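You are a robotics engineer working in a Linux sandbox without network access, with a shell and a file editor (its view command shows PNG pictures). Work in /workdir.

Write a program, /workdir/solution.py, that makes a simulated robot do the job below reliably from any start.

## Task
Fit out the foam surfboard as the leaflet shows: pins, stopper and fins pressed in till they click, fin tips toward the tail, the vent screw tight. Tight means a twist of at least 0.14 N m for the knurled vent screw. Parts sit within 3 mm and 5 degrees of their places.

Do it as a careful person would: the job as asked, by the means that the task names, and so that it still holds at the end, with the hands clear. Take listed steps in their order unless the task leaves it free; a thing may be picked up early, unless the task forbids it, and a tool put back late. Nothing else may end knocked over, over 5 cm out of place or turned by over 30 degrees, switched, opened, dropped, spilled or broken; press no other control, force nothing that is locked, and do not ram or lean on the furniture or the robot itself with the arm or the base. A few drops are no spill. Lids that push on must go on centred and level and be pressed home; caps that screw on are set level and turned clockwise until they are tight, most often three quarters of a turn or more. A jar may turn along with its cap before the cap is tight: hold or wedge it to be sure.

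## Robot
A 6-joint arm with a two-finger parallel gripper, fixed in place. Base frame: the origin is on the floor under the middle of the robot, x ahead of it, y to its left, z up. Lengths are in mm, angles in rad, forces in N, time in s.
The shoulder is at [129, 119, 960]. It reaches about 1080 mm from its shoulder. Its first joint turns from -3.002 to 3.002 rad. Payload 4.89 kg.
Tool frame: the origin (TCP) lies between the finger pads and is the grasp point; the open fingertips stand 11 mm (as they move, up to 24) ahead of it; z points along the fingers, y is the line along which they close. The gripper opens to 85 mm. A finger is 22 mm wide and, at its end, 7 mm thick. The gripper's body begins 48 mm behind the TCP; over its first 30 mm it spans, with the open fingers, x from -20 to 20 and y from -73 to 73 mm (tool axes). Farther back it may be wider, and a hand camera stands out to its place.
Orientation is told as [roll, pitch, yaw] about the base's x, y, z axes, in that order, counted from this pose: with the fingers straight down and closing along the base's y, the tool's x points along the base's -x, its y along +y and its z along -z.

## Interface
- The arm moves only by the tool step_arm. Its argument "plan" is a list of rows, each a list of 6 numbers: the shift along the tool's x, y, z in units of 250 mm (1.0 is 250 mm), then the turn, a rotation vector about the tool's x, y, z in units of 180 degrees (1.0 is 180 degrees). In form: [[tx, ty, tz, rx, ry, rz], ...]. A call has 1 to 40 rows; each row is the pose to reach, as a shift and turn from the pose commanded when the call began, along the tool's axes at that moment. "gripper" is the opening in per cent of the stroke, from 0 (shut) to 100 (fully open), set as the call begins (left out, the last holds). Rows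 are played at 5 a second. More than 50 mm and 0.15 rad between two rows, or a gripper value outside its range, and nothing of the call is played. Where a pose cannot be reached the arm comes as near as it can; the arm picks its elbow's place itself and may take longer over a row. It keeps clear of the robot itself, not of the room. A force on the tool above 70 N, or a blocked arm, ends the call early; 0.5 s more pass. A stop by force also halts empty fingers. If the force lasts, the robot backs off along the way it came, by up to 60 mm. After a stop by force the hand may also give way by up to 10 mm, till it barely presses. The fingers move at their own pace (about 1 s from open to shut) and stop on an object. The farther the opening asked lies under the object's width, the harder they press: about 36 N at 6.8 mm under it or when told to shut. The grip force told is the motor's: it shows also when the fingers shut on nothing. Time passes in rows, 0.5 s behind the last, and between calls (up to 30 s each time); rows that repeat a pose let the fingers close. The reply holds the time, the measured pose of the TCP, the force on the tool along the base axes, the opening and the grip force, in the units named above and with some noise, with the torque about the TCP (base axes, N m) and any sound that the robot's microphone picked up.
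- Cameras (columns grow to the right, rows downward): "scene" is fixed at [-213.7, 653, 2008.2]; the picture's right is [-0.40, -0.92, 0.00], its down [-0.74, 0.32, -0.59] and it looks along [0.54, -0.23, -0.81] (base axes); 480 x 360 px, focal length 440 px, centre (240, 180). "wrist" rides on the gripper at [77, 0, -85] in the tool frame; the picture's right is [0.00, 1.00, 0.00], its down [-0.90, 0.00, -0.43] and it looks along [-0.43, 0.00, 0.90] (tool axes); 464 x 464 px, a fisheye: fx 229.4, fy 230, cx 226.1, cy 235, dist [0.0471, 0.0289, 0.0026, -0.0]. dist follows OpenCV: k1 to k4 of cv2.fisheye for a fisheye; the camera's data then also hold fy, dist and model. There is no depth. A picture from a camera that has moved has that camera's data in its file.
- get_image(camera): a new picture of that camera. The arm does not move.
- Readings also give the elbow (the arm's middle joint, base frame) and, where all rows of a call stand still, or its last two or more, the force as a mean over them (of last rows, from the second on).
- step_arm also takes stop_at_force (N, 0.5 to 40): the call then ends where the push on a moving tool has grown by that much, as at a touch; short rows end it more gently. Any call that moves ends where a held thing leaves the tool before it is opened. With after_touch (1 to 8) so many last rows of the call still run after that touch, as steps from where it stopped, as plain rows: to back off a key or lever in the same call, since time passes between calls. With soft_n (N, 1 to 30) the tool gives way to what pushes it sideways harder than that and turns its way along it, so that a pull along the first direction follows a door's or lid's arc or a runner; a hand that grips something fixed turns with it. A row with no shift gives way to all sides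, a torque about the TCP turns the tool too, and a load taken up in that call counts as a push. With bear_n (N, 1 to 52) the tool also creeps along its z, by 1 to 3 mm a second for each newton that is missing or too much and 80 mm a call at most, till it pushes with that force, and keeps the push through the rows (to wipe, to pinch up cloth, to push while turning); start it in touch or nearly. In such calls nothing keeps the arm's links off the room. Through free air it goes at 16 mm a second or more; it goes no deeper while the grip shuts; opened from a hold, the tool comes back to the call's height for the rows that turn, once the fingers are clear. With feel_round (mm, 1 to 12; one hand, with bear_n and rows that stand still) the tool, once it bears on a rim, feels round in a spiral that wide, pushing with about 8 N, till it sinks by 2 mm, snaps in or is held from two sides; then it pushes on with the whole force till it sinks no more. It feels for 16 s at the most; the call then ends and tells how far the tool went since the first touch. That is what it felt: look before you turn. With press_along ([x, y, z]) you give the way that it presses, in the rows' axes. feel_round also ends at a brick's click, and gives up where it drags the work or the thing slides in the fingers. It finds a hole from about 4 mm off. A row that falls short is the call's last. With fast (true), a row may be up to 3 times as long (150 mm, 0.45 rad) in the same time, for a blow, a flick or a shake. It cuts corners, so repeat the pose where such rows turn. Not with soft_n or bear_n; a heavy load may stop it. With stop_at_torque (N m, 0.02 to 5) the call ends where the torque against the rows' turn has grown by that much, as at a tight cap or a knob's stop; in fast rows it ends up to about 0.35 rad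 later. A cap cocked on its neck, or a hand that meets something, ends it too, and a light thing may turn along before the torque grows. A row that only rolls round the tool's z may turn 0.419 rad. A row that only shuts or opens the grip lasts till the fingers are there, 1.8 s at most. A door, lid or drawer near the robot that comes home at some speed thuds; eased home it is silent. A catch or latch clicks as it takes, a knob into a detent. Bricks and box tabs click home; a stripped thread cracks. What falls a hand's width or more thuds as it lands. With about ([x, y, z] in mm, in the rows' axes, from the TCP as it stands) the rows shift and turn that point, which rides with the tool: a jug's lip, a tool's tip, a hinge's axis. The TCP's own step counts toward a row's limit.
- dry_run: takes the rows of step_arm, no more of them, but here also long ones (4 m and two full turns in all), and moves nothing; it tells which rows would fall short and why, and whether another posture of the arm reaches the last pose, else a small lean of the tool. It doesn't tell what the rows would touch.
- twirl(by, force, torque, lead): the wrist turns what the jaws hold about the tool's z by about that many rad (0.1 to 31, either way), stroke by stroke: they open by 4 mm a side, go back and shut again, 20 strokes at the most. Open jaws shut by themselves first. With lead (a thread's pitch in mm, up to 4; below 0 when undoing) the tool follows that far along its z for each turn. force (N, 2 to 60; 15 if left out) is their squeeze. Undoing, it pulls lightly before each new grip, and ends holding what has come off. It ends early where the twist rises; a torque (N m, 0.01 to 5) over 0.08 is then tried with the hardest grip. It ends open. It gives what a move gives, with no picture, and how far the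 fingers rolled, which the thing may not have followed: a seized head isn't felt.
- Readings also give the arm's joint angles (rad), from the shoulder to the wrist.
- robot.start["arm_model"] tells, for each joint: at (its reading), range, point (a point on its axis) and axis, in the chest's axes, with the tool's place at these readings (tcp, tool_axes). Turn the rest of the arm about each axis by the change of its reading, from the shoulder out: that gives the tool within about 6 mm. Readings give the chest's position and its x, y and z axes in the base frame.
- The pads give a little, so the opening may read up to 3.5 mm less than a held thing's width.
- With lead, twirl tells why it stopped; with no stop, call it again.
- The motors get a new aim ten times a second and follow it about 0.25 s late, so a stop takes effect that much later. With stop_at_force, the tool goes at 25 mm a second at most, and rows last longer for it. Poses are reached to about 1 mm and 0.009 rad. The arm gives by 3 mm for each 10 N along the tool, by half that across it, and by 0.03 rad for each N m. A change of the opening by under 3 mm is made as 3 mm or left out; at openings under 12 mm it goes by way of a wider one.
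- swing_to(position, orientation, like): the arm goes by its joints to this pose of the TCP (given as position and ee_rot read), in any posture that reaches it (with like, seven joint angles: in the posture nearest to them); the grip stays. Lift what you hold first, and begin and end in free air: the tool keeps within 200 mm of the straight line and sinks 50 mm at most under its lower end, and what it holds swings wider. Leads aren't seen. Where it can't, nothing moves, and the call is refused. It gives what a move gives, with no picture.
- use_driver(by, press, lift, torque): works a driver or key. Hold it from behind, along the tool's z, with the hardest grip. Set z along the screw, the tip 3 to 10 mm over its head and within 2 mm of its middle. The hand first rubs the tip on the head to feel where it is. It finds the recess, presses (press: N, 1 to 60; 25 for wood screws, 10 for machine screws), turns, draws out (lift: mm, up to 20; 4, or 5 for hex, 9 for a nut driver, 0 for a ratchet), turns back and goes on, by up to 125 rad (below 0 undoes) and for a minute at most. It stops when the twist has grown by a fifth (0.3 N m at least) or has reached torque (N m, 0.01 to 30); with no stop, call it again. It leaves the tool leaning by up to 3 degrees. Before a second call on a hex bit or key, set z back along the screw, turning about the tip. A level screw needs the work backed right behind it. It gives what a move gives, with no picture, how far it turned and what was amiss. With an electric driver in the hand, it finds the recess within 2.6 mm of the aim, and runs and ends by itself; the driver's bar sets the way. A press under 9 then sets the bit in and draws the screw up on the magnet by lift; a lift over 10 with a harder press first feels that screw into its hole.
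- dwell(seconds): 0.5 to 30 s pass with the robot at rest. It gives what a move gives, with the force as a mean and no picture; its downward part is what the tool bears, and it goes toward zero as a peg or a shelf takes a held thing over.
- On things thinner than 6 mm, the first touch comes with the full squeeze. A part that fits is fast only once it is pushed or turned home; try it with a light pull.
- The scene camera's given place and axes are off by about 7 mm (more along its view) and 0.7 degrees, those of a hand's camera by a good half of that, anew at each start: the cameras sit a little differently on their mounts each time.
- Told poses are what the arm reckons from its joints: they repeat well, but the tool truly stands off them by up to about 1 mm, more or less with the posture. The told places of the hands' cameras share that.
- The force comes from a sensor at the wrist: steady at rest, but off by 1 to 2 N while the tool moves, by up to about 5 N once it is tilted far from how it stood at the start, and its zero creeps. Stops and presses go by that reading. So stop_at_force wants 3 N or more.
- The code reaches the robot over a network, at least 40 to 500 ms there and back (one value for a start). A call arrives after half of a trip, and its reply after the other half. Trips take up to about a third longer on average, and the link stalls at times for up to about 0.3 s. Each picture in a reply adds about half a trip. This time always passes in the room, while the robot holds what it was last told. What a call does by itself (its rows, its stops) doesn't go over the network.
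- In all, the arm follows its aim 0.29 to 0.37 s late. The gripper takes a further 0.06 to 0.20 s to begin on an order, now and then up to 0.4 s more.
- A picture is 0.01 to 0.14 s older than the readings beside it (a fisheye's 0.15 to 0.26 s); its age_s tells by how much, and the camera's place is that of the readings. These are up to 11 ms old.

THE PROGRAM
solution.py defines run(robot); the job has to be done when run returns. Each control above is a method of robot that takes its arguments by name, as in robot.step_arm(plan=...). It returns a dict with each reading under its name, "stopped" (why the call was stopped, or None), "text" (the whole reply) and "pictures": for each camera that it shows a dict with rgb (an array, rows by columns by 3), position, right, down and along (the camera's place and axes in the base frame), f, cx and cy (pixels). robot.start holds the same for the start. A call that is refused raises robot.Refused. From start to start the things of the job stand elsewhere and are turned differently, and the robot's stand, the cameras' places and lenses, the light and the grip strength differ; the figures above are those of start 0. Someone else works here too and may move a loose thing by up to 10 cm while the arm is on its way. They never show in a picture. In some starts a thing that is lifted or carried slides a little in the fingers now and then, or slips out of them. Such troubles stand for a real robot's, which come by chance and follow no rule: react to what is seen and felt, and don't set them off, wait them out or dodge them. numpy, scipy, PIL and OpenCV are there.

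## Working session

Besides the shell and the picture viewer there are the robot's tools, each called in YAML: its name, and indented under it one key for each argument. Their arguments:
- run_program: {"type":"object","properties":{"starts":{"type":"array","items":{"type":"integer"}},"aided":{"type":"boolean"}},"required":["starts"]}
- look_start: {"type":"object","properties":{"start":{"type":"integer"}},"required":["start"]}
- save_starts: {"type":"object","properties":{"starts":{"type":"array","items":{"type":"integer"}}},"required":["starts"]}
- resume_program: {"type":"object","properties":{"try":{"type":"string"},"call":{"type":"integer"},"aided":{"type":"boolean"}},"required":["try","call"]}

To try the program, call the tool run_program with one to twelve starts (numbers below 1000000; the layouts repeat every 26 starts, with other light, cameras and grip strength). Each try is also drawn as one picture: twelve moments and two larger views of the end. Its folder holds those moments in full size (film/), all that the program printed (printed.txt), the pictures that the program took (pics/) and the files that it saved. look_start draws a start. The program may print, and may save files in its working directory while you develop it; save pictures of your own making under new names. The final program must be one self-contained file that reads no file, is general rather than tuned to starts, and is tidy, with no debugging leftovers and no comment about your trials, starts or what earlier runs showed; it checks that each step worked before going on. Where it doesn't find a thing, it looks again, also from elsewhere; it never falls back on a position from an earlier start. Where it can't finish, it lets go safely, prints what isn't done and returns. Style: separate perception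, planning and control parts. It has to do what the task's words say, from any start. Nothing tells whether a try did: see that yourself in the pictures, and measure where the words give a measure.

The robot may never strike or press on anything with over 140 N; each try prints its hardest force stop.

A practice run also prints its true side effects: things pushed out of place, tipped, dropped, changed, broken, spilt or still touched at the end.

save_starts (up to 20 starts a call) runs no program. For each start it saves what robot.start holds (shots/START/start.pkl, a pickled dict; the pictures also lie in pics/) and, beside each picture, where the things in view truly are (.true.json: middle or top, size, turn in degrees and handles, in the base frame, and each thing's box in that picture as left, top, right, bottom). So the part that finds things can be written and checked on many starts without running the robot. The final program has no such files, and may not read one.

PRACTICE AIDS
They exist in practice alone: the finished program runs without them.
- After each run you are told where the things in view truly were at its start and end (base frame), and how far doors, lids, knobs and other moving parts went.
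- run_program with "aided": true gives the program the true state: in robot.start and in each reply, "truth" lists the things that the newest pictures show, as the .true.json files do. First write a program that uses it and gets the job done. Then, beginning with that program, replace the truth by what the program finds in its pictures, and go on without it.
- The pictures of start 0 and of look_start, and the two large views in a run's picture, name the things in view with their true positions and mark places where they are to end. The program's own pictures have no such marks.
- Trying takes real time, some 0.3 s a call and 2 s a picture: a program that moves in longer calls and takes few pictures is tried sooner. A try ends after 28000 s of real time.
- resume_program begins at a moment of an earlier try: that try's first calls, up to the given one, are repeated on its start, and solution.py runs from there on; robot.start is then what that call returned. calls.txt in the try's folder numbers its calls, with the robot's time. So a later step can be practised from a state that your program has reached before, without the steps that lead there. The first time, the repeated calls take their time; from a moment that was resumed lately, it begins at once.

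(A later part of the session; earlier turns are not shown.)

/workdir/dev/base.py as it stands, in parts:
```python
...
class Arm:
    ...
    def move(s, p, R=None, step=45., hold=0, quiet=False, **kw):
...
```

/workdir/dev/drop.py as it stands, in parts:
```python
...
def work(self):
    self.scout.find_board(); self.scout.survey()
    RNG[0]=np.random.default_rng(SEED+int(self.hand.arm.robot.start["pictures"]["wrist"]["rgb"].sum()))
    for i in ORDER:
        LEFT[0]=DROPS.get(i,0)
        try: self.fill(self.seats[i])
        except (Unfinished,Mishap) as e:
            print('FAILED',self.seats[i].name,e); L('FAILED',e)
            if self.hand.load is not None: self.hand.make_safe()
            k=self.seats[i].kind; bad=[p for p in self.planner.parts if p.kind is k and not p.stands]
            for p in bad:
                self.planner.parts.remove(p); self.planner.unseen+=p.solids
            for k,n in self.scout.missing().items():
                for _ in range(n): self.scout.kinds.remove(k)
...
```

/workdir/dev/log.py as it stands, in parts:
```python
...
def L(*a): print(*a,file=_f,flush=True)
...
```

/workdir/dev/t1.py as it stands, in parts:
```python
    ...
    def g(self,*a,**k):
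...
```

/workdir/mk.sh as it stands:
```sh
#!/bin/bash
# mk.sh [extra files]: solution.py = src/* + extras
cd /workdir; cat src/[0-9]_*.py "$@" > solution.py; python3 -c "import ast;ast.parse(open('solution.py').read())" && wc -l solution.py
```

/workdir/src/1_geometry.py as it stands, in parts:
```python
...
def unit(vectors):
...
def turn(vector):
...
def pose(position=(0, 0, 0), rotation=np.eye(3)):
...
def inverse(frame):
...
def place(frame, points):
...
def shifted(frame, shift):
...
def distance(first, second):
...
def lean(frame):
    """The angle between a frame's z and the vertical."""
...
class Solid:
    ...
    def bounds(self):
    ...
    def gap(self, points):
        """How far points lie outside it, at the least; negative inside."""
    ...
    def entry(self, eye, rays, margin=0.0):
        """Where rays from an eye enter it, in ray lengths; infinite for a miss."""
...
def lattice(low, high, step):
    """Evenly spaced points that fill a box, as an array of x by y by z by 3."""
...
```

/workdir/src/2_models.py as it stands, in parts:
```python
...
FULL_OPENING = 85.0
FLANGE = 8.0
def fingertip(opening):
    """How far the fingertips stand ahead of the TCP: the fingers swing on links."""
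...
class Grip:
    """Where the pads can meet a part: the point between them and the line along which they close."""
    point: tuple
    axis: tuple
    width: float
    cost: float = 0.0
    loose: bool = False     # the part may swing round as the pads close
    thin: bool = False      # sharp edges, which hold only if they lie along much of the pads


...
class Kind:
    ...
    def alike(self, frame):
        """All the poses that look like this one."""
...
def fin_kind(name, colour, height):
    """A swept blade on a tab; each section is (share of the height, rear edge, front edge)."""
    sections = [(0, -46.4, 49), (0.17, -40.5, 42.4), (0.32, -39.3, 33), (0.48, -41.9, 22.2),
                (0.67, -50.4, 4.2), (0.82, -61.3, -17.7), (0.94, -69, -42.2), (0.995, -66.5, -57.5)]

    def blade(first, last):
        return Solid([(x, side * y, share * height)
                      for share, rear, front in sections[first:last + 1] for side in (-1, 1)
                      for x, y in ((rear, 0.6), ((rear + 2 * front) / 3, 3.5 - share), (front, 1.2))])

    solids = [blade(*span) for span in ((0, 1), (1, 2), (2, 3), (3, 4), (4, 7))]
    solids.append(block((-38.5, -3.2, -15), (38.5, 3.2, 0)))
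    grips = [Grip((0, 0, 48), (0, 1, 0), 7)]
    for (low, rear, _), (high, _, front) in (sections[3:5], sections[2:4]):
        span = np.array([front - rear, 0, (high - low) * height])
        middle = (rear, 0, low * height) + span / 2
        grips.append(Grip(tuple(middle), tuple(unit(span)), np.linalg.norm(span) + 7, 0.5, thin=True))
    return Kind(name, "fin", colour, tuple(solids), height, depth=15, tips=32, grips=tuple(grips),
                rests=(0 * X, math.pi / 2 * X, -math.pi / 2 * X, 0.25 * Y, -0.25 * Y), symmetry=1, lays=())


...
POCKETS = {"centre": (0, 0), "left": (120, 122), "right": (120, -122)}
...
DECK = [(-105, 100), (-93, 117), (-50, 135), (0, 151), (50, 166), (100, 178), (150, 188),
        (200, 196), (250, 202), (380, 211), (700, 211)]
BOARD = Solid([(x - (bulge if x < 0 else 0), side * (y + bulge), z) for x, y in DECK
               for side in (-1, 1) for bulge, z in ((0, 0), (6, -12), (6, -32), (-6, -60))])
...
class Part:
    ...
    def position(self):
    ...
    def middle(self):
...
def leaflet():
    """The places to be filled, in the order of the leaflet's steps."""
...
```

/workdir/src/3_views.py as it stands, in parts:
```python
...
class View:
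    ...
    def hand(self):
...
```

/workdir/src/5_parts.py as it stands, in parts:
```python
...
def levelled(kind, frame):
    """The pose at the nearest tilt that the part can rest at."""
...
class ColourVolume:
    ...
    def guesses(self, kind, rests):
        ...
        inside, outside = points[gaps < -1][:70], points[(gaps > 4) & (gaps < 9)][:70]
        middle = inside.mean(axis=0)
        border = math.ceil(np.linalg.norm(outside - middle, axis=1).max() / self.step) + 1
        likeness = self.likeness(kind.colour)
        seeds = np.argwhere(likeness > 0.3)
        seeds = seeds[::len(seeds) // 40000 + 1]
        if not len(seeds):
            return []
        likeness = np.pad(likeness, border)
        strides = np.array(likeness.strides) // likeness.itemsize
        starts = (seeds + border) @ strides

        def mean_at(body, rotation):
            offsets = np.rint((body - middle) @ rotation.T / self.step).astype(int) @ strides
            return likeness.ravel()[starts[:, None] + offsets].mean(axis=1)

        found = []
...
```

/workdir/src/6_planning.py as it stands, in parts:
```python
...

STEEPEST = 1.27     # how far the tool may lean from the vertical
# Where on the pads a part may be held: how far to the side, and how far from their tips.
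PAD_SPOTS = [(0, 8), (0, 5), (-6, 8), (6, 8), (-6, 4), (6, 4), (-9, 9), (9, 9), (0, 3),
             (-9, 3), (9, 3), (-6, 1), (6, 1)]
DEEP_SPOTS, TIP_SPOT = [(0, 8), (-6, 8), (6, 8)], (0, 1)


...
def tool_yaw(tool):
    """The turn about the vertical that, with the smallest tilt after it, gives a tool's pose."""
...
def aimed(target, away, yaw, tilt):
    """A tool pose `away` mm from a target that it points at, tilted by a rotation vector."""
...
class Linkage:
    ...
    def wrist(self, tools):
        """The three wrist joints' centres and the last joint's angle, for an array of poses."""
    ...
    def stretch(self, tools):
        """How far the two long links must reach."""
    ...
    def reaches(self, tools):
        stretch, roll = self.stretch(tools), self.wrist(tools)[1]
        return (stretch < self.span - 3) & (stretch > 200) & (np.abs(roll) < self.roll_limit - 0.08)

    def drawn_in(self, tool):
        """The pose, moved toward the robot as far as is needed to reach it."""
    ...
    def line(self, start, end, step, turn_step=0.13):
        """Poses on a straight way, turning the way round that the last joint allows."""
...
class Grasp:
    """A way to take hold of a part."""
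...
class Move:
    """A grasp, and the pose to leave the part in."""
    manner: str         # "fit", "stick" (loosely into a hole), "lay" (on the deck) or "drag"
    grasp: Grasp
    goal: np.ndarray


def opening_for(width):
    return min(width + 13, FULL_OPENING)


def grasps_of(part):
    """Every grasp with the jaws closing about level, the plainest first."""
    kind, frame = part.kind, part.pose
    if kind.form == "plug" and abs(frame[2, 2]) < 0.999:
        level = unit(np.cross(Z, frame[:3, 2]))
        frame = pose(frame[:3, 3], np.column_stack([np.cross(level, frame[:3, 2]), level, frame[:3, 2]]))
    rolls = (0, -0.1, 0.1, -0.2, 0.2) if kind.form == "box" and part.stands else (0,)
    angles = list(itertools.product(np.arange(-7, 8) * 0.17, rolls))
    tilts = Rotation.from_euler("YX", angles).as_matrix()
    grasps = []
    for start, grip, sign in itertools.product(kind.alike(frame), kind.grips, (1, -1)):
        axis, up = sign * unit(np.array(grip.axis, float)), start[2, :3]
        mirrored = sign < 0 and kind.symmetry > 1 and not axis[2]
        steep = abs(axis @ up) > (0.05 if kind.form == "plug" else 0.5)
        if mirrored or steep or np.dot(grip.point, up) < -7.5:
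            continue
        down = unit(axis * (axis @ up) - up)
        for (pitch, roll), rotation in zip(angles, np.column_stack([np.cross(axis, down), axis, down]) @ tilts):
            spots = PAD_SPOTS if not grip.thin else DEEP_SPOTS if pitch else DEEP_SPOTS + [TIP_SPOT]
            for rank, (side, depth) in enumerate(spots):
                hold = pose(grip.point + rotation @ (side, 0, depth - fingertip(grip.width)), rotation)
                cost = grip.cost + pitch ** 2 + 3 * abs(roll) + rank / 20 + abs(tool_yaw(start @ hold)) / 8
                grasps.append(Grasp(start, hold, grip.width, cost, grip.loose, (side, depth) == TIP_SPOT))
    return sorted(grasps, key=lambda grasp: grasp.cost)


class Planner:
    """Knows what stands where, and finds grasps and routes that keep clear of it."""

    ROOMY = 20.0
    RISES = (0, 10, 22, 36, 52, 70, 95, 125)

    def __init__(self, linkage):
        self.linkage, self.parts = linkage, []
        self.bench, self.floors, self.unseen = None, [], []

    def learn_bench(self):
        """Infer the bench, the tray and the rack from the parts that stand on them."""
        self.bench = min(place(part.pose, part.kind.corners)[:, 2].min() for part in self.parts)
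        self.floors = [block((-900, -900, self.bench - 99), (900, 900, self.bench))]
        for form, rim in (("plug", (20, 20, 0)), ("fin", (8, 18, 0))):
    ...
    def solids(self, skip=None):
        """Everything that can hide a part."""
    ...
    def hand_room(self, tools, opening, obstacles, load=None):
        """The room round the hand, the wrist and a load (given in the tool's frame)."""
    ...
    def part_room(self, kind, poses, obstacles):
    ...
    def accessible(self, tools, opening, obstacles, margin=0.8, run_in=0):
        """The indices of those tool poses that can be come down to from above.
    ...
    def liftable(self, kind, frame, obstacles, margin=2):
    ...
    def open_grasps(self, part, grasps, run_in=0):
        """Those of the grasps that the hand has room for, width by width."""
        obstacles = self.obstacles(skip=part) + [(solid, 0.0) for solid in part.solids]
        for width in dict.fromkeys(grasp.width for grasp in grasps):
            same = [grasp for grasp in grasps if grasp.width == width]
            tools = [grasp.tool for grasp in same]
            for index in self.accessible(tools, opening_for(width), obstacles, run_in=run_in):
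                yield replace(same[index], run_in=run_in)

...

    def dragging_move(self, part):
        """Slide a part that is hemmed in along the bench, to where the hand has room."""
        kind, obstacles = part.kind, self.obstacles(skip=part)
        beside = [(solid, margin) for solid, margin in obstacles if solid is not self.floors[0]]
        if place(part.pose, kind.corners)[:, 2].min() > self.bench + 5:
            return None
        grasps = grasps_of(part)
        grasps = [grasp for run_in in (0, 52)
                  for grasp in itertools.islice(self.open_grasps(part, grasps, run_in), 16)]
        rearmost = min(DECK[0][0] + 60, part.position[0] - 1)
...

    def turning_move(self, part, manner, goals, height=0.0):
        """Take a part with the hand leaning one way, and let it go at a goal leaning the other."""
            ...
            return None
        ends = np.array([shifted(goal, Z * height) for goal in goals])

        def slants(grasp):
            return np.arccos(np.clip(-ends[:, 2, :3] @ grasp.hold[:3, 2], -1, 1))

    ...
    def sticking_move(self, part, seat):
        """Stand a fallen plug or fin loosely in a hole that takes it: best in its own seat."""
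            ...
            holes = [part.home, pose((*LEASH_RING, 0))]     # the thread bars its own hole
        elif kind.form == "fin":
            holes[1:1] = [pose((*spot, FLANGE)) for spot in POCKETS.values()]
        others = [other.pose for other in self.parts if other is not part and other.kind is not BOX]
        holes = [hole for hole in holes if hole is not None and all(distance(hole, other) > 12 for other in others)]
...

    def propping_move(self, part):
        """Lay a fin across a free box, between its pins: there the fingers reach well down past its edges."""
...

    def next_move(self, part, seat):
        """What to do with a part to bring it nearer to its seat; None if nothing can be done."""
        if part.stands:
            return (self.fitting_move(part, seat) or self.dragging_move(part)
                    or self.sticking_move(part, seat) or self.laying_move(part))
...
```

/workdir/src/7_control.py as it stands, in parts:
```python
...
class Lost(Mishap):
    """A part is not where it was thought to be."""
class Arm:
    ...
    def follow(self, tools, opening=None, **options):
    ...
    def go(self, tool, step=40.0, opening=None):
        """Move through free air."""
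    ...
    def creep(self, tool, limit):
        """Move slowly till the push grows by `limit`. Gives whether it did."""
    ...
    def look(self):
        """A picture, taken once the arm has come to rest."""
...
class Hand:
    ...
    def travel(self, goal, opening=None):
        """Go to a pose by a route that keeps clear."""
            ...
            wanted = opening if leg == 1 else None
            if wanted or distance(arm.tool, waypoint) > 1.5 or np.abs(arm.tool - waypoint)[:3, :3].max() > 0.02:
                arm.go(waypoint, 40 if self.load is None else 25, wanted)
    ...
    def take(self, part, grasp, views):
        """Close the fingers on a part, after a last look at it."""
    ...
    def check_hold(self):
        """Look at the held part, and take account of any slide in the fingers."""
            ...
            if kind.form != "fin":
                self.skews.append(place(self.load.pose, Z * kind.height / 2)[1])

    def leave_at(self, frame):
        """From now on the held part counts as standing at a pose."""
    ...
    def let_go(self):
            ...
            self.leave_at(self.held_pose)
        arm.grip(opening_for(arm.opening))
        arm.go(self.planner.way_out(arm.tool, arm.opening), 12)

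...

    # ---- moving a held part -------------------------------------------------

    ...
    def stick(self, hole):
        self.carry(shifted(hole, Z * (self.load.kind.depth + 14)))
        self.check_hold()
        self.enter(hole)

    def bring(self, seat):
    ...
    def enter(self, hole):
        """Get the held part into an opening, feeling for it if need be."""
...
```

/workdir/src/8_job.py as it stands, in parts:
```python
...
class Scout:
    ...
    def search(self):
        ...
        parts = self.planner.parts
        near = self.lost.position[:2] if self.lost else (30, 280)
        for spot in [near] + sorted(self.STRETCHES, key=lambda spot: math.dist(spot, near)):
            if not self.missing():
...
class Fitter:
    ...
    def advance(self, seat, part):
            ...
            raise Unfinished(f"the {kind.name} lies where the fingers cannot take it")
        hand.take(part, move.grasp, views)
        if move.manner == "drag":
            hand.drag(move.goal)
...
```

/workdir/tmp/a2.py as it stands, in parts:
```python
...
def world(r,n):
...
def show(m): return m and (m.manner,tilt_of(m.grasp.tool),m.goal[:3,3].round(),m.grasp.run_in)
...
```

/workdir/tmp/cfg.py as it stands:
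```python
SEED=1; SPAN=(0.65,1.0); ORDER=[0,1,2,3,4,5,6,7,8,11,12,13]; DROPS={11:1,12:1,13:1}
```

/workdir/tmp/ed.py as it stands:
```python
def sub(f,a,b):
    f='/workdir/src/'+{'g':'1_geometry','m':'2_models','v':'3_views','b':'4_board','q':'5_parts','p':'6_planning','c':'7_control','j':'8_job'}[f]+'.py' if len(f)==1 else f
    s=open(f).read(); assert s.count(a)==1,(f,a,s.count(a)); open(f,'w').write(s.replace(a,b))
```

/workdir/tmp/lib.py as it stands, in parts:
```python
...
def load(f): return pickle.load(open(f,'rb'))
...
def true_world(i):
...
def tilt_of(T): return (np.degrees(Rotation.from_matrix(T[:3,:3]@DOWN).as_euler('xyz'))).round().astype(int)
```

View /workdir/tmp/m1.png

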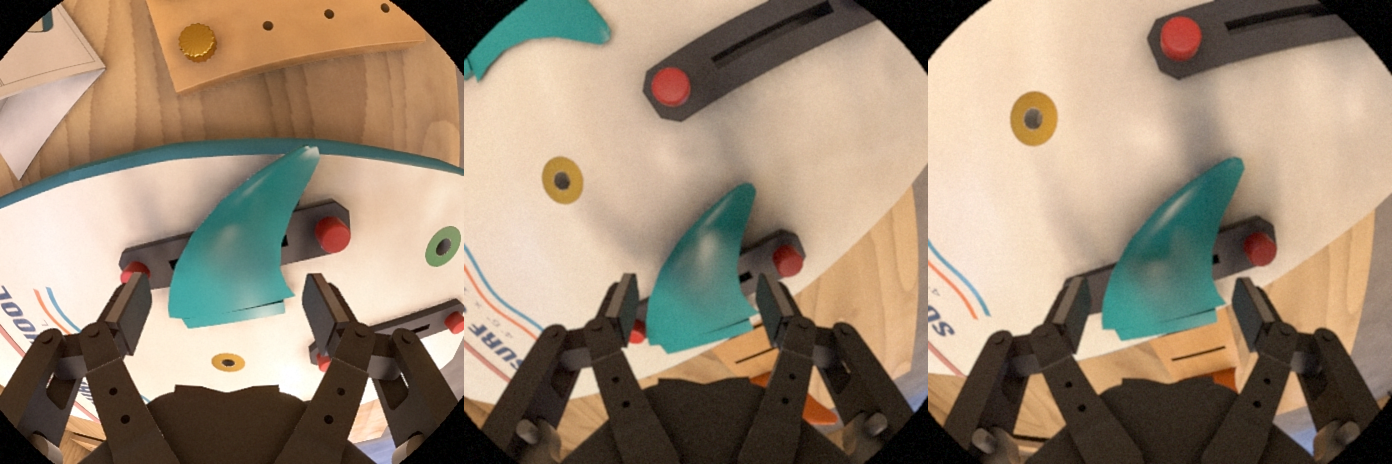

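```bash
cd /workdir/tmp && cp -r ../src ../tmp/src_0800 && python3 - <<'E'
from ed import sub
import re
s=open('/workdir/src/6_planning.py').read()
a=s.index('    def dragging_move'); b=s.index('    def turning_move')
s=s[:a]+'''    def roomy_shifts(self, part, support, beside):
        """The shifts, shortest first, after which a part lies free on its support and can be taken from above."""
        kind, top = part.kind, support.bounds[1][2]
        level = levelled(kind, part.pose)
        flat = Part(kind, shifted(level, Z * (top - place(level, kind.corners)[:, 2].min())))
        bare = [(solid, 0.0) for solid in [support] + flat.solids]
        foot = place(flat.pose, kind.corners) * (1, 1, 0) + Z * (top - 2)
        rearmost = min(DECK[0][0] - 15, foot[:, 0].min() - 1)
        shifts = [shift for shift in sorted(lattice((-140, -140, 0), (140, 140, 0), 10).reshape(-1, 3), key=np.linalg.norm)
                  if shift.any() and support.gap(foot + shift).max() < 0 and foot[:, 0].min() + shift[0] > rearmost]
        plain = next((grasp for grasp in grasps_of(flat) if self.hand_room([grasp.tool], grasp.opening, bare) > 0.8), None)
        if plain is None or not shifts:
            return
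        for index in self.accessible([shifted(plain.tool, shift) for shift in shifts], plain.opening, beside, 5):
            there = shifted(flat.pose, shifts[index])
            if self.part_room(kind, [there], beside) > 3 and self.liftable(kind, there, beside, 6):
                yield shifts[index]

    def shifting_move(self, part):
        """Move a part that is hemmed in to where the hand has room: in the fingers, or else under their tips."""
        kind, obstacles = part.kind, self.obstacles(skip=part)
        support = BOARD if part.middle[2] > -20 else self.floors[0]
        beside = [(solid, margin) for solid, margin in obstacles if solid is not support]
        snug = min(3, self.part_room(kind, [part.pose], beside)[0] - 1)
        ways = ([shift * share + 2 * Z for share in np.linspace(0, 1, 14)]
                for shift in itertools.islice(self.roomy_shifts(part, support, beside), 150))
        ways = [way for way in ways if self.part_room(kind, [shifted(part.pose, step) for step in way], beside).min() > snug]
        for manner, grasps, run_ins in (("drag", grasps_of(part), (0, 52)), ("slide", touches_of(part), (0,))):
            grasps = [grasp for run_in in run_ins
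                      for grasp in itertools.islice(self.open_grasps(part, grasps, run_in), 16)]
            for way, grasp in itertools.product(ways, grasps):
                tools = np.array([shifted(grasp.tool, step) for step in way])
                if (self.linkage.reaches(tools).all() and self.hand_room(tools, grasp.width, obstacles).min() > 1
                        and list(self.accessible(tools[-1:], grasp.opening, obstacles))):
                    return Move(manner, grasp, shifted(grasp.start, way[-1] - way[0]))
        return None

'''+s[b:]
a=s.index('    def propping_move'); b=s.index('    def next_move')
s=s[:a]+s[b:]
s=s.replace('self.dragging_move','self.shifting_move')
s=s.replace('''        if kind.form == "fin":
            return self.propping_move(part)
''','')
open('/workdir/src/6_planning.py','w').write(s)
sub('p','''DEEP_SPOTS, TIP_SPOT = [(0, 8), (-6, 8), (6, 8)], (0, 1)
''','')
sub('p','''STEEPEST = 1.27     # how far the tool may lean from the vertical
''','')
sub('p','''def opening_for(width):
    return min(width + 13, FULL_OPENING)
''','''def opening_for(width):
    return min(width + 13, FULL_OPENING) if width else 0.0
''')
s=open('/workdir/src/6_planning.py').read()
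a=s.index('def grasps_of'); b=s.index('class Planner')
s=s[:a]+'''def grasps_of(part):
    """Every grasp with the jaws closing about level, the plainest first."""
    kind, frame = part.kind, part.pose
    if kind.form == "plug" and abs(frame[2, 2]) < 0.999:
        level = unit(np.cross(Z, frame[:3, 2]))
        frame = pose(frame[:3, 3], np.column_stack([np.cross(level, frame[:3, 2]), level, frame[:3, 2]]))
    rolls = (0, -0.1, 0.1, -0.2, 0.2) if kind.form == "box" and part.stands else (0,)
    angles = list(itertools.product(np.arange(-7, 8) * 0.17, rolls))
    tilts = Rotation.from_euler("YX", angles).as_matrix()
    grasps = []
    for start, grip, sign in itertools.product(kind.alike(frame), kind.grips, (1, -1)):
        axis, up = sign * unit(np.array(grip.axis, float)), start[2, :3]
        mirrored = sign < 0 and kind.symmetry > 1 and not axis[2]
        steep = abs(axis @ up) > {"plug": 0.05, "box": 0.5, "fin": 0.8}[kind.form]
        if mirrored or steep or np.dot(grip.point, up) < -7.5:
            continue
        down = -Y * math.copysign(1, up[1]) if grip.thin else unit(axis * (axis @ up) - up)
        for (pitch, roll), rotation in zip(angles, np.column_stack([np.cross(axis, down), axis, down]) @ tilts):
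            for rank, (side, depth) in enumerate(PAD_SPOTS):
                if grip.thin and (pitch or side):
                    continue
                hold = pose(grip.point + rotation @ (side, 0, depth - fingertip(grip.width)), rotation)
                cost = grip.cost + pitch ** 2 + 3 * abs(roll) + rank / 20 + abs(tool_yaw(start @ hold)) / 8
                grasps.append(Grasp(start, hold, grip.width, cost, grip.loose, scrapes=grip.thin and depth < 5))
    return sorted(grasps, key=lambda grasp: grasp.cost)


def touches_of(part):
    """Ways to set the tips of the shut fingers on top of a flat part, the plainest first."""
    spots = {"plug": [], "fin": [(-9, 0, 33), (-22, 0, 55), (0, 0, 10)],
             "box": [(x, y, 4) for x in (0, -50, 50) for y in (0, -9, 9)]}[part.kind.form]
    tilts = [0 * X] + [turn(Z * k * math.pi / 4) @ X * angle for angle in (0.3, 0.6) for k in range(8)]
    touches = []
    for rank, spot in enumerate(spots):
        above = place(part.pose, np.array(spot)) + Z * 100
        top = above - Z * min(solid.entry(above, -Z) for solid in part.solids)
        for tilt, yaw in itertools.product(tilts, np.arange(-4, 5) * math.pi / 6):
            slant = np.linalg.norm(tilt)
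            tool = aimed(top + Z * (5 + 13 * slant), fingertip(0), yaw, tilt)
            touches.append(Grasp(part.pose, inverse(part.pose) @ tool, 0, rank / 5 + slant + abs(yaw) / 8))
    return sorted(touches, key=lambda touch: touch.cost)


'''+s[b:]
open('/workdir/src/6_planning.py','w').write(s)
sub('p','(-6, 1), (6, 1)]','(0, 1), (-6, 1), (6, 1)]')
sub('p','''        obstacles = self.obstacles(skip=part) + [(solid, 0.0) for solid in part.solids]
''','''        obstacles = self.obstacles(skip=part) + [(solid, 0.0) for solid in part.solids]
        others = [(solid, 0.0) for solid in self.solids(skip=part)[1:]]
        grasps = [grasp for grasp in grasps
                  if not grasp.scrapes or self.hand_room([shifted(grasp.tool, -Z * 6)], grasp.width, others) > 1]
''')
sub('p','''        ends = np.array([shifted(goal, Z * height) for goal in goals])
''','''        ends = np.array([shifted(goal, Z * height) for goal in goals])
        steepest = 1.6 if part.kind.form == "fin" else 1.27     # how far the tool may lean from the vertical
''')
s=open('/workdir/src/6_planning.py').read().replace('STEEPEST','steepest'); open('/workdir/src/6_planning.py','w').write(s)
sub('p','''        return (stretch < self.span - 3) & (stretch > 200) & (np.abs(roll) < self.roll_limit - 0.08)
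''','''        side = unit(joints[..., 1, :] - joints[..., 2, :])
        locked = np.abs((side * tools[..., :3, 2]).sum(axis=-1)) > 0.96     # two wrist axes in line
        return (stretch < self.span - 3) & (stretch > 200) & (np.abs(roll) < self.roll_limit - 0.08) & ~locked
''')
sub('p',"stretch, roll = self.stretch(tools), self.wrist(tools)[1]","stretch, (joints, roll) = self.stretch(tools), self.wrist(tools)")
sub('p','''    manner: str         # "fit", "stick" (loosely into a hole), "lay" (on the deck) or "drag"
''','''    manner: str         # "fit", "stick" (loosely into a hole), "lay" (on the deck), "drag" or "slide"
''')
sub('m','symmetry=1, lays=())','symmetry=1,\n                lays=((math.pi / 2 * X, 2),))')
sub('m',"sharp edges, which hold only if they lie along much of the pads","sharp edges, which hold only with the fingers square to the part's face")
sub('j','''        hand.take(part, move.grasp, views)
        if move.manner == "drag":''','''        if move.manner == "slide":
            hand.slide(part, move.grasp, move.goal)
            return
        hand.take(part, move.grasp, views)
        if move.manner == "drag":''')
sub('j',"""        near = self.lost.position[:2] if self.lost else (30, 280)
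""","""        near = np.maximum(self.lost.position[:2], (60, -np.inf)) if self.lost else (60, 280)
""")
sub('q','likeness = np.pad(likeness, border)','likeness = np.pad(likeness, border, mode="edge")')
sub('c','''    # ---- moving a held part ---''','''    def slide(self, part, touch, goal):
        """Press on a flat part with the tips of the shut fingers, and draw it along."""
        arm, shift = self.arm, goal[:3, 3] - part.position
        self.travel(arm.linkage.drawn_in(shifted(touch.tool, Z * 40)), opening=0)
        arm.go(shifted(touch.tool, Z * 8))
        if not arm.creep(shifted(touch.tool, -Z * 14), 4):
            raise Lost(f"the fingers did not meet the {part.kind.name}")
        down = (-arm.tool[2, :3]).tolist()
        arm.follow(arm.linkage.line(arm.tool, shifted(arm.tool, shift), 6), bear_n=6, press_along=down)
        part.pose = goal
        arm.go(shifted(arm.tool, Z * 30))

    # ---- moving a held part ---''')
sub('c','''            if wanted or distance''','''            if wanted is not None or distance''')
sub('c','''        arm.grip(opening_for(arm.opening))
''','''        arm.grip(opening_for(arm.opening + 0.1))
''')
sub('c','''                self.skews.append(place(self.load.pose, Z * kind.height / 2)[1])
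''','''                self.skews.append(place(self.load.pose, Z * kind.height / 2)[1])
        return fit.quality
''')
sub('c','''        self.check_hold()
        self.enter(hole)
''','''        if self.check_hold() < 0.25:
            raise Lost(f"the {self.load.kind.name} has turned in the fingers")
        self.enter(hole)
''')
E
cat > a5.py <<'E'
from a2 import *
pl,p,seat=world('028_start4',40); p.pose=pose((65.3,194.5,-74.7),turn(Z*np.radians(-168.1)))
t=time.time(); m=pl.next_move(p,seat); print(show(m),m and m.grasp.hold[:3,3].round(),time.time()-t)
for r in ('028_start4','028_start14','028_start17'):
  for f in sorted(glob.glob('/workdir/runs/%s/none_*.pkl'%r)):
    n=int(f.split('_')[-1][:-4]); pl,p,seat=world(r,n)
    if p.kind.form!='fin': continue
    t=time.time(); m=pl.next_move(p,seat); print(r,n,p.position.round(),np.degrees(lean(p.pose)).round(),show(m),m and tilt_of(m.goal@m.grasp.hold),'%.1f'%(time.time()-t))
E
python3 a5.py
```

```text
None None 15.591297388076782
028_start4 249 [ 150. -141.    3.] 90.0 ('drag', array([ -1,   0, -32]), array([ 140., -131.,    3.]), 0) [ -1   0 -32] 1.3
028_start4 287 [112. 163.  10.] 90.0 None None 1.0
028_start14 130 [78. 68.  5.] 84.0 ('slide', array([0, 0, 0]), array([128., -22.,   5.]), 0) [0 0 0] 1.1
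028_start17 104 [116. -72.   6.] 82.0 ('slide', array([0, 0, 0]), array([156.,   8.,   6.]), 0) [0 0 0] 0.9
028_start17 106 [  76. -270.  -41.] 104.0 None None 0.5
028_start17 93 [116. -72.   6.] 82.0 ('slide', array([0, 0, 0]), array([156.,   8.,   6.]), 0) [0 0 0] 0.9
```

```bash
cd /workdir/tmp && python3 - <<'E'
from ed import sub
sub('p',' if width else 0.0\n','\n')
sub('p','''        return opening_for(self.width)
''','''        return opening_for(self.width) if self.width else 0.0
''')
sub('p','''            for index in self.accessible(tools, opening_for(width), obstacles, run_in=run_in):''','''            for index in self.accessible(tools, same[0].opening, obstacles, run_in=run_in):''')
sub('c','opening_for(arm.opening + 0.1)','opening_for(arm.opening)')
E
cat > a6.py <<'E'
from a2 import *
def dbg(pl,p):
    obstacles=pl.obstacles(skip=p); support=BOARD if p.middle[2]>-20 else pl.floors[0]; beside=[o for o in obstacles if o[0] is not support]
    t=time.time(); S=list(pl.roomy_shifts(p,support,beside)); print(len(S),'%.1f'%(time.time()-t),'now',pl.part_room(p.kind,[p.pose],beside))
    print([(s[:2].tolist(),pl.part_room(p.kind,[shifted(p.pose,s*k+2*Z) for k in np.linspace(0,1,14)],beside).min().round(1).item()) for s in S[:14]])
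    t=time.time(); G=list(itertools.islice(pl.open_grasps(p,touches_of(p)),16)); print(len(G),[tilt_of(g.tool).tolist() for g in G[:4]],'%.1f'%(time.time()-t))
pl,p,seat=world('028_start4',40); p.pose=pose((65.3,194.5,-74.7),turn(Z*np.radians(-168.1))); dbg(pl,p); print(pl.floors[2].bounds,pl.bench)
pl,p,seat=world('028_start4',287); dbg(pl,p)
pl,p,seat=world('028_start17',106); dbg(pl,p)
E
python3 a6.py
```

```text
39 0.8 now [12.37121846]
[([-80.0, 30.0], -1.7), ([-80.0, 40.0], -1.7), ([-80.0, 50.0], -1.7), ([-90.0, 30.0], -1.5), ([-90.0, 40.0], -1.7), ([-80.0, 60.0], -1.7), ([-90.0, 50.0], -1.7), ([-100.0, 30.0], 0.5), ([-80.0, 70.0], -1.7), ([-70.0, 80.0], -2.5), ([-100.0, 40.0], -1.7), ([-90.0, 60.0], -1.7), ([-100.0, 50.0], -1.7), ([-80.0, 80.0], -1.7)]
16 [[-12, -12, 1], [0, 0, -60], [0, 0, -90], [0, 0, 90]] 0.2
(array([  85.88750204,  237.73396432, -101.03539475]), array([197.41849559, 400.78205451, -70.99352813])) -92.03539474711572
79 0.8 now [-0.67739245]
[([50.0, -80.0], -7.4), ([40.0, -90.0], -5.9), ([60.0, -80.0], -7.3), ([50.0, -90.0], -7.4), ([70.0, -80.0], -7.8), ([40.0, -100.0], -4.3), ([60.0, -90.0], -6.5), ([50.0, -100.0], -6.8), ([80.0, -80.0], -7.5), ([70.0, -90.0], -7.5), ([60.0, -100.0], -7.4), ([40.0, -110.0], -4.3), ([80.0, -90.0], -7.8), ([90.0, -80.0], -7.6)]
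16 [[0, 0, 0], [0, 0, -30], [0, 0, 30], [0, 0, -60]] 0.1
0 0.5 now [-1.28681831]
[]
16 [[-12, -12, 1], [0, -17, 0], [-12, 12, -1], [12, -12, -1]] 0.1
```

```bash
cd /workdir/tmp && python3 - <<'E'
s=open('/workdir/src/6_planning.py').read()
a=s.index('        ways = ([shift * share'); b=s.index('            grasps = [grasp for run_in in run_ins')
s=s[:a]+'''        ways = [[shift * share + 2 * Z for share in np.linspace(0, 1, 14)]
                for shift in itertools.islice(self.roomy_shifts(part, support, beside), 100)]
        rooms = np.array([self.part_room(kind, [shifted(part.pose, step) for step in way], beside).min() for way in ways])
        order = np.argsort(-np.minimum(rooms, snug), kind="stable")
        # Under the fingertips a part can give way to what it brushes against.
        for manner, grasps, run_ins, least in (("drag", grasps_of(part), (0, 52), snug), ("slide", touches_of(part), (0,), -9)):
'''+s[b:]
s=s.replace("for way, grasp in itertools.product(ways, grasps):","for way, grasp in itertools.product([ways[index] for index in order if rooms[index] > least], grasps):")
open('/workdir/src/6_planning.py','w').write(s)
E
python3 a5.py; python3 - <<'E'
from ed import sub
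sub('/workdir/dev/drop.py',"""            print('FAILED',self.seats[i].name,e); L('FAILED',e)
""","""            print('FAILED',self.seats[i].name,e); L('FAILED',e)
            if i<3: return
""")
sub('/workdir/dev/drop.py',"""        LEFT[0]=DROPS.get(i,0)
""","""        LEFT[0]=DROPS.get(i,0)
        if self.scout.kinds.count(self.seats[i].kind)<=sum(s.part is not None and s.kind is self.seats[i].kind for s in self.seats): continue
""")
sub('/workdir/dev/drop.py',"self.planner.parts.remove(p); self.planner.unseen+=p.solids","self.planner.parts.remove(p); self.planner.unseen+=p.solids")
E
cat > fl.sh <<'E'
#!/bin/bash
# fl.sh run [from-seat]: compact recovery story
awk -v s="> fill ${2:-}" 'index($0,s)==1&&(s=="> fill "||$0==s){f=1} f' /workdir/runs/$1/log.txt | awk '
/^> fill/{hdr=$0; n=0; next}
/^= examine/{ex=$0; sub(/= examine /,"",ex); sub(/ true-est.*/,"",ex); sub(/(side fin|centre fin|fin box|pin|vent screw|leash stopper) /,"",ex); next}
/^> move/{mv=$0; sub(/> move /,"",mv); gsub(/\.0/,"",mv); sub(/tilt /,"",mv); pend=1; next}
/^look.*take/||/bear_n.: 6/{if(pend&&(hdr==""||mv!~/^fit/)){if(hdr){print hdr;hdr=""}; print "  "ex" | "mv} pend=0; td=0}
/^= touch_down/{td++; if(td==3||td==10) print "    touch x"td}
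/^DROP|^!!|^FAILED|left the tool/{if(hdr){print hdr;hdr=""}; l=$0; if(l~/left the tool/) l="slip"; print "    "substr(l,1,80)}' | cut -c1-150
E
chmod +x fl.sh; ./fl.sh 028_start14
```

```text
('slide', array([-12, -12,   1]), array([-35., 224., -75.]), 0) [ 4. -6. 40.] 14.950845718383789
028_start4 249 [ 150. -141.    3.] 90.0 ('drag', array([ -1,   0, -32]), array([ 140., -131.,    3.]), 0) [ -1   0 -32] 1.2
028_start4 287 [112. 163.  10.] 90.0 ('slide', array([0, 0, 0]), array([152.,  63.,  10.]), 0) [0 0 0] 1.0
028_start14 130 [78. 68.  5.] 84.0 ('slide', array([0, 0, 0]), array([128., -22.,   5.]), 0) [0 0 0] 1.1
028_start17 104 [116. -72.   6.] 82.0 ('slide', array([0, 0, 0]), array([156.,   8.,   6.]), 0) [0 0 0] 0.9
028_start17 106 [  76. -270.  -41.] 104.0 None None 0.5
028_start17 93 [116. -72.   6.] 82.0 ('slide', array([0, 0, 0]), array([156.,   8.,   6.]), 0) [0 0 0] 0.9
> fill right fin box
  q0.93 [56.2, 206.0, -74.3] h168.2 lean0.0 | drag [-2, -10] yaw-12 -> [-2, -10] yaw-12 at [6, 236, -74] w34  2s
  q0.86 [6.1, 235.4, -74.6] h-11.9 lean0.0 | fit [-0, -0] yaw-12 -> [0, 0] yaw-0 at [120, -122, 0] w34  0s
> fill right fin
    DROP at [ 121. -100.  109.]
  q0.96 [122.1, -121.7, 15.9] h-0.2 lean10.8 | fit [-2, -11] yaw-0 -> [0, 0] yaw-0 at [120, -122, 8] w7  0s
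> fill left fin
    DROP at [128. 196. 101.]
  q0.95 [64.8, 231.3, -65.6] h-81.8 lean90.0 | lay [-1, -0] yaw31 -> [0, -0] yaw37 at [92, 105, 12] w57  0s
  q0.95 [92.0, 104.4, 10.8] h-74.9 lean90.0 | stick [-15, 25] yaw30 -> [61, -9] yaw99 at [120, 122, 8] w71  0s
    slip
  q0.92 [106.8, 58.1, 4.7] h-31.6 lean83.3 | lay [-0, -1] yaw72 -> [-3, 6] yaw29 at [92, 105, 12] w71  0s
    !! take Lost('the fingers did not close on the side fin')
  q0.92 [98.3, 59.7, 4.9] h-34.2 lean83.6 | lay [-0, -1] yaw69 -> [-3, 6] yaw29 at [92, 105, 12] w71  0s
    !! take Lost('the fingers did not close on the side fin')
    !! fill Unfinished('the side fin lies where the fingers cannot take it')
    FAILED the side fin lies where the fingers cannot take it
> fill centre fin
    DROP at [ 42. 111. 109.]
  q0.96 [12.2, 64.4, 6.1] h-38.6 lean85.6 | lay [-4, -3] yaw32 -> [-2, -3] yaw-30 at [28, -17, 12] w71  0s
  q0.95 [27.5, -18.8, 11.3] h-105.3 lean90.0 | stick [-21, -33] yaw-32 -> [-52, -11] yaw82 at [0, 0, 8] w71  0s
  q0.98 [-0.1, 0.4, 9.4] h0.0 lean2.0 | fit [-1, -2] yaw0 -> [0, 0] yaw-0 at [0, 0, 8] w7  0s
```

```bash
cd /workdir/tmp && cat > a7.py <<'E'
from lib import *
for lay in (0,2,4,6,10,14,17):
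  row=[]
  for step in (11,12,13):
    pl=true_world(lay); seats=leaflet()
    for i,seat in enumerate(seats[:step+1]):
        c=[p for p in pl.parts if p.kind is seat.kind and p not in [s.part for s in seats]]
        p=min(c,key=lambda p:distance(p.pose,seat.pose))
        if i<step: p.pose=seat.pose; seat.part=p
    for face in (1,-1):
        p.pose=pose((255,face*40,3),turn(X*face*np.pi/2)); m=pl.sticking_move(p,seat)
        if m:
            T=m.goal@m.grasp.hold; J,r=pl.linkage.wrist(T); a=np.degrees(np.arccos(abs(unit(J[1]-J[2])@T[:3,2])))
            row.append('%s %.0f'%(m.goal[:2,3].round().astype(int).tolist(),a))
        else: row.append('NONE')
  print(lay,pl.linkage.hub.round(),round(pl.linkage.offset),row)
E
python3 a7.py
```

```text
0 [-648.   87.  130.] 134 ['NONE', '[0, 0] 39', 'NONE', '[0, 0] 39', 'NONE', '[0, 0] 39']
2 [-531.  330.  130.] 134 ['NONE', '[0, 0] 59', 'NONE', '[0, 0] 59', 'NONE', '[0, 0] 59']
4 [-631.  130.  130.] 134 ['NONE', '[0, 0] 43', 'NONE', '[0, 0] 43', 'NONE', '[0, 0] 43']
6 [-549.  188.  130.] 134 ['NONE', '[0, 0] 51', 'NONE', '[0, 0] 51', '[140, 380] 24', '[0, 0] 51']
10 [-531.  130.  130.] 134 ['NONE', '[120, -122] 48', 'NONE', '[0, 0] 49', 'NONE', '[0, 0] 49']
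14 [-649.  173.  130.] 134 ['NONE', '[0, 0] 44', 'NONE', '[0, 0] 44', 'NONE', '[0, 0] 44']
17 [-431.  230.  130.] 134 ['NONE', '[120, -122] 58', 'NONE', '[0, 0] 62', '[140, 380] 25', '[0, 0] 62']
```

```bash
cd /workdir/tmp && python3 - <<'E'
from ed import sub
sub('p','''            holes[1:1] = [pose((*spot, FLANGE)) for spot in POCKETS.values()]
''','''            holes[1:1] = [pose((*spot, FLANGE), turn(Z * yaw)) for yaw in (0, math.pi) for spot in POCKETS.values()]
''')
E
python3 a7.py; cd ..; echo "SEED=2; SPAN=(0.65,1.0); ORDER=[0,1,2,3,4,5,6,7,8,11,12,13]; DROPS={11:1,12:1,13:1}" > tmp/cfg.py && ./mk.sh dev/log.py dev/t1.py tmp/cfg.py dev/drop.py
```

```text
0 [-648.   87.  130.] 134 ['[0, 0] 38', '[0, 0] 39', '[0, 0] 38', '[0, 0] 39', '[0, 0] 38', '[0, 0] 39']
2 [-531.  330.  130.] 134 ['[0, 0] 56', '[0, 0] 59', '[0, 0] 57', '[0, 0] 59', '[0, 0] 57', '[0, 0] 59']
4 [-631.  130.  130.] 134 ['[0, 0] 41', '[0, 0] 43', '[0, 0] 41', '[0, 0] 43', '[0, 0] 41', '[0, 0] 43']
6 [-549.  188.  130.] 134 ['[0, 0] 49', '[0, 0] 51', '[0, 0] 49', '[0, 0] 51', '[0, 0] 49', '[0, 0] 51']
10 [-531.  130.  130.] 134 ['[0, 0] 47', '[120, -122] 48', '[0, 0] 47', '[0, 0] 49', '[0, 0] 47', '[0, 0] 49']
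14 [-649.  173.  130.] 134 ['[0, 0] 42', '[0, 0] 44', '[0, 0] 43', '[0, 0] 44', '[0, 0] 43', '[0, 0] 44']
17 [-431.  230.  130.] 134 ['[0, 0] 59', '[120, -122] 58', '[0, 0] 60', '[0, 0] 62', '[0, 0] 60', '[0, 0] 62']
1976 solution.py
```

run_program:
  starts: [4,0]
  aided: true

```text
start 4: the program ran to its end; ended at 987 s after 691 calls; force stops 2, the hardest at 96 N; side effects: none; picture: runs/029_start4/film.png
truly, at the start (base frame, mm): fin box middle [672.0, 62.0, 752.0], turned -78.0 degrees; fin box middle [660.0, 168.0, 752.0], turned -90.0 degrees; fin box middle [655.0, 258.0, 752.0], turned -89.0 degrees; push pin middle [641.0, -395.0, 765.0], turned -90.0 degrees; push pin middle [641.0, -455.0, 765.0], turned -90.0 degrees; push pin middle [691.0, -395.0, 765.0], turned -90.0 degrees; push pin middle [691.0, -455.0, 765.0], turned -90.0 degrees; push pin middle [741.0, -395.0, 765.0], turned -90.0 degrees; push pin middle [741.0, -455.0, 765.0], turned -90.0 degrees; knurled vent screw middle [796.0, -395.0, 769.0], turned -90.0 degrees; leash stopper middle [796.0, -455.0, 768.0], turned -90.0 degrees; centre fin middle [821.0, 250.0, 810.0], turned -90.0 degrees; side fin middle [821.0, 190.0, 805.0], turned -90.0 degrees; side fin middle [821.0, 130.0, 805.0], turned -90.0 degrees
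truly, at the end (base frame, mm): fin box middle [811.0, -252.0, 826.0], turned -90.0 degrees; fin box middle [691.0, -131.0, 826.0], turned -90.0 degrees; fin box middle [811.0, -8.0, 826.0], turned -90.0 degrees; push pin middle [627.0, -130.0, 835.0], turned -90.0 degrees; push pin middle [875.0, -252.0, 835.0], turned -91.0 degrees; push pin middle [747.0, -8.0, 835.0], turned -91.0 degrees; push pin middle [747.0, -252.0, 835.0], turned -91.0 degrees; push pin middle [755.0, -130.0, 835.0], turned -90.0 degrees; push pin middle [875.0, -8.0, 835.0], turned -90.0 degrees; knurled vent screw middle [796.0, -395.0, 769.0], turned -90.0 degrees; leash stopper middle [796.0, -455.0, 768.0], turned -90.0 degrees; centre fin middle [692.0, -157.0, 841.0], turned 9.0 degrees; side fin middle [801.0, -8.0, 881.0], turned -90.0 degrees; side fin middle [800.0, -251.0, 882.0], turned -90.0 degrees; leaflet middle [999.0, -579.0, 873.0], turned -102.0 degrees
right fin: dropped on purpose
right fin: the side fin is not where it was
left fin: dropped on purpose
left fin: the arm was stopped on its way (stopped in row 5: the force on the tool passed its limit at 76 N (the readings are from after the stop); the commanded pose is now the measured one)
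left fin: there is no clear route
left fin: there is no clear route
centre fin: dropped on purpose
FAILED centre fin the centre fin lies where the fingers cannot take it
Not done: vent screw, leash stopper, centre fin

start 0: the program ran to its end; ended at 947 s after 700 calls; force stops 0; side effects: none; picture: runs/029_start0/film.png
truly, at the start (base frame, mm): fin box middle [391.0, 549.0, 752.0], turned -36.0 degrees; fin box middle [336.0, 595.0, 752.0], turned -50.0 degrees; fin box middle [276.0, 650.0, 752.0], turned -42.0 degrees; push pin middle [732.0, 174.0, 765.0], turned -45.0 degrees; push pin middle [775.0, 132.0, 765.0], turned -45.0 degrees; push pin middle [768.0, 210.0, 765.0], turned -45.0 degrees; push pin middle [810.0, 167.0, 765.0], turned -45.0 degrees; push pin middle [803.0, 245.0, 765.0], turned -45.0 degrees; push pin middle [846.0, 203.0, 765.0], turned -45.0 degrees; knurled vent screw middle [842.0, 284.0, 769.0], turned -45.0 degrees; leash stopper middle [884.0, 241.0, 768.0], turned -45.0 degrees; centre fin middle [403.0, 757.0, 810.0], turned -45.0 degrees; side fin middle [446.0, 715.0, 805.0], turned -45.0 degrees; side fin middle [488.0, 673.0, 805.0], turned -45.0 degrees
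truly, at the end (base frame, mm): fin box middle [581.0, 397.0, 826.0], turned -45.0 degrees; fin box middle [579.0, 568.0, 826.0], turned -45.0 degrees; fin box middle [751.0, 395.0, 826.0], turned -45.0 degrees; push pin middle [535.0, 352.0, 835.0], turned -68.0 degrees; push pin middle [797.0, 441.0, 835.0], turned -44.0 degrees; push pin middle [534.0, 523.0, 835.0], turned -45.0 degrees; push pin middle [626.0, 442.0, 835.0], turned -45.0 degrees; push pin middle [624.0, 613.0, 835.0], turned -45.0 degrees; knurled vent screw middle [842.0, 284.0, 769.0], turned -45.0 degrees; leash stopper middle [884.0, 241.0, 768.0], turned -45.0 degrees; centre fin middle [598.0, 380.0, 841.0], turned 49.0 degrees; side fin middle [572.0, 561.0, 881.0], turned -45.0 degrees; side fin middle [744.0, 388.0, 881.0], turned -45.0 degrees
right rear pin: the part slipped out of the fingers
FAILED right rear pin not found: pin
right fin: dropped on purpose
left fin: dropped on purpose
centre fin: dropped on purpose
FAILED centre fin the centre fin lies where the fingers cannot take it
Not done: right rear pin, vent screw, leash stopper, centre fin
```

```bash
cd /workdir/tmp; ./fl.sh 029_start4; ./fl.sh 029_start0; grep -n -B12 -A6 "passed its limit" ../runs/029_start4/log.txt | grep -v "^.*look" | cut -c1-190 | head -50; grep -B3 -A3 "left the tool" ../runs/029_start0/log.txt | cut -c1-200
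```

```text
> fill right fin box
  q0.88 [-19.0, 192.4, -74.8] h12.5 lean0.0 | drag [-5, -31] yaw9 -> [-5, -31] yaw9 at [-19, 222, -75] w34  11s
  q0.90 [-18.4, 218.6, -74.8] h8.4 lean0.0 | fit [0, 0] yaw8 -> [0, 0] yaw-0 at [120, -122, 0] w34  0s
> fill right fin
    DROP at [123. -51. 110.]
  q0.89 [130.9, -79.7, 10.5] h-1.5 lean90.0 | slide [0, 0] yaw0 -> [0, 0] yaw0 at [151, 0, 10] w0  1s
    !! examine Lost('the side fin is not where it was')
  q0.94 [145.3, -31.9, 3.7] h-3.2 lean84.4 | stick [-6, 0] yaw64 -> [90, -0] yaw-112 at [0, 0, 8] w57  0s
  q0.98 [-0.8, 0.2, 7.2] h-180.0 lean0.0 | fit [0, -0] yaw-180 -> [0, 0] yaw-0 at [120, -122, 8] w7  0s
> fill left fin
    DROP at [123. 146. 101.]
  q0.95 [132.8, 143.4, 10.5] h9.2 lean90.0 | slide [-0, 0] yaw0 -> [-0, 0] yaw0 at [173, 53, 10] w0  1s
  q0.96 [143.9, 72.0, 2.8] h29.2 lean90.0 | stick [0, -0] yaw104 -> [90, -0] yaw-105 at [0, 0, 8] w71  0s
    !! examine Mishap('there is no clear route')
    !! examine Mishap('there is no clear route')
  q0.98 [-1.1, 0.1, 7.1] h-179.8 lean0.0 | fit [0, -0] yaw-180 -> [0, 0] yaw-0 at [120, 122, 8] w7  0s
> fill centre fin
    DROP at [  0.  23. 100.]
    !! fill Unfinished('the centre fin lies where the fingers cannot take it')
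    FAILED the centre fin lies where the fingers cannot take it
> fill right rear pin
    slip
    !! examine Lost('the pin is not where it was')
    !! examine Lost('the pin is not where it was')
    !! examine Lost('the pin is not where it was')
    !! examine Lost('the pin is not where it was')
    !! fill Unfinished('not found: pin')
    FAILED not found: pin
> fill right fin
    DROP at [121. -98. 111.]
  q0.87 [128.0, -135.4, 11.5] h2.7 lean99.3 | stick [9, -1] yaw77 -> [90, -0] yaw-105 at [0, 0, 8] w71  0s
  q0.98 [-0.4, 0.1, 6.9] h-179.7 lean0.0 | fit [0, -0] yaw-180 -> [0, 0] yaw-0 at [120, -122, 8] w7  0s
> fill left fin
    DROP at [123. 147. 102.]
  q0.94 [121.0, 121.4, 15.4] h-0.4 lean10.9 | fit [4, -10] yaw-0 -> [0, 0] yaw-0 at [120, 122, 8] w7  0s
> fill centre fin
    DROP at [  1.  24. 100.]
    !! fill Unfinished('the centre fin lies where the fingers cannot take it')
    FAILED the centre fin lies where the fingers cannot take it
590- #593 step_arm 24  t 836.3 p [ 68.5   6.6 141.2] F [1.3, -0.9, -0.7] T [0.0, 0.2, 0.13] w 70.4 
591- #594 step_arm 17  t 840.5 p [  8.3 -11.9 141. ] F [1.3, -1.0, -1.1] T [-0.05, 0.08, 0.11] w 70.4 
592- #595 step_arm 3  t 841.9 p [  8.  -11.4  77.7] F [1.1, -1.3, -0.9] T [-0.08, 0.1, 0.07] w 70.4 
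594-= check_hold firm q0.90 [0.7, -1.6, -1.2] [-1.4, -1.6, -0.5] | loose q0.92 [0.9, -1.8, -1.3] [-2.2, -1.3, -0.9] | true-prior ([0.2, 1.3, -2.5], 3)
595- #598 step_arm 1  t 844.3 p [  8.1 -11.5  77. ] F [1.0, -1.1, -1.0] T [-0.05, 0.09, 0.06] w 70.4 
596- #599 step_arm 2 {'stop_at_force': 4} t 845.5 p [  8.3 -11.5  69.5] F [1.3, -1.5, -0.8] T [-0.09, 0.1, 0.11] w 70.4 
597- #600 step_arm 4 {'stop_at_force': 4} t 847.0 p [  7.7 -11.9  62.9] F [1.1, -1.0, -1.0] T [-0.04, 0.11, 0.09] w 70.4 stopped in row 4: the force on the tool changed by as much as was ask
598-= touch_down [0.0, 0.0, 0.0] depth 2.4 true ([-0.5, 1.5, -0.8], 3)
599- #601 step_arm 6 {'bear_n': 8} t 849.1 p [  8.2 -11.4  55.6] F [4.3, -0.7, 0.8] T [0.0, -0.03, -0.08] w 70.4 mean force: [3.37, -0.6, 0.37]
600- #602 step_arm 1  t 850.1 p [  7.8 -11.6  56.2] F [2.4, -1.2, -2.1] T [-0.05, -0.03, -0.05] w 70.4 
601- #603 step_arm 1 {'gripper': 98.1} t 851.5 p [  7.4 -11.4  57.3] F [1.5, -1.4, -0.8] T [0.0, 0.11, 0.15] w 84.0 mean force: [1.7, -1.3, -0.96]
602: #604 step_arm 5  t 853.6 p [ -0.1 -38.5  59.3] F [-1.1, 3.7, -1.3] T [0.02, 0.18, 0.23] w 80.0 stopped in row 5: the force on the tool passed its limit at 76 N (the readings are from af
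603- #605 step_arm 1 {'gripper': 100.0} t 855.3 p [ -0.9 -37.1  59.4] F [-0.4, 3.0, -0.4] T [-0.02, 0.1, 0.28] w 84.8 mean force: [-0.06, 2.43, -0.68]
604: #606 step_arm 5  t 857.0 p [ -6.2 -44.1  60.4] F [-4.9, 3.4, 1.6] T [-0.24, -0.04, -0.08] w 80.8 stopped in row 5: the force on the tool passed its limit at 96 N (the readings are from 
605-!! examine Mishap('there is no clear route')
606- #607 step_arm 1 {'gripper': 100.0} t 858.7 p [ -7.2 -44.   60.3] F [-1.8, 2.9, -0.5] T [-0.03, 0.14, 0.19] w 84.8 mean force: [-1.44, 2.6, -0.43]
607- #608 step_arm 5  t 860.7 p [   3.7 -103.8   61.7] F [0.9, -1.2, -0.4] T [-0.06, 0.12, 0.03] w 85.2 heard: pop
608-!! examine Mishap('there is no clear route')
609- #609 step_arm 1 {'gripper': 100.0} t 862.0 p [   3.6 -103.7   61.7] F [1.1, -1.3, -0.5] T [-0.06, 0.12, 0.06] w 85.2 mean force: [1.0, -1.23, -0.29]
610- #610 step_arm 5  t 863.9 p [ -27.8 -143.2   63.1] F [1.0, -1.0, 0.1] T [-0.12, 0.11, 0.04] w 85.2 
= take pin [0.2, -324.9, -62.7] h0.0 lean0.0 true-est ([0.3, 0.5, 0.4], 0)
 #309 step_arm 7 {'stop_at_force': 15} t 404.6 p [   0.8 -325.2  -10.9] F [1.0, -0.3, 0.6] T [0.07, 0.13, -0.01] w 17.6 
 #310 step_arm 4  t 406.2 p [   0.7 -325.2   70.3] F [0.5, 0.0, 0.3] T [0.03, 0.06, -0.02] w 17.6 
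 #311 step_arm 9  t 408.7 p [  66.5 -124.2   69. ] F [0.8, -0.3, 0.2] T [0.09, 0.11, -0.03] w 0.0 stopped in row 9: the held thing left the tool; the commanded pose is now the measured one
 #312 step_arm 1 {'gripper': 15.3} t 410.1 p [  66.2 -124.2   69.1] F [0.5, -0.2, 0.4] T [0.06, 0.05, -0.01] w 12.7 mean force: [0.55, -0.31, 0.26]
 #313 step_arm 5  t 412.0 p [  66.7 -123.7  127.7] F [0.7, 0.5, 0.4] T [-0.05, 0.11, -0.02] w 12.7 
> scan 66 -125 ['pin']
```

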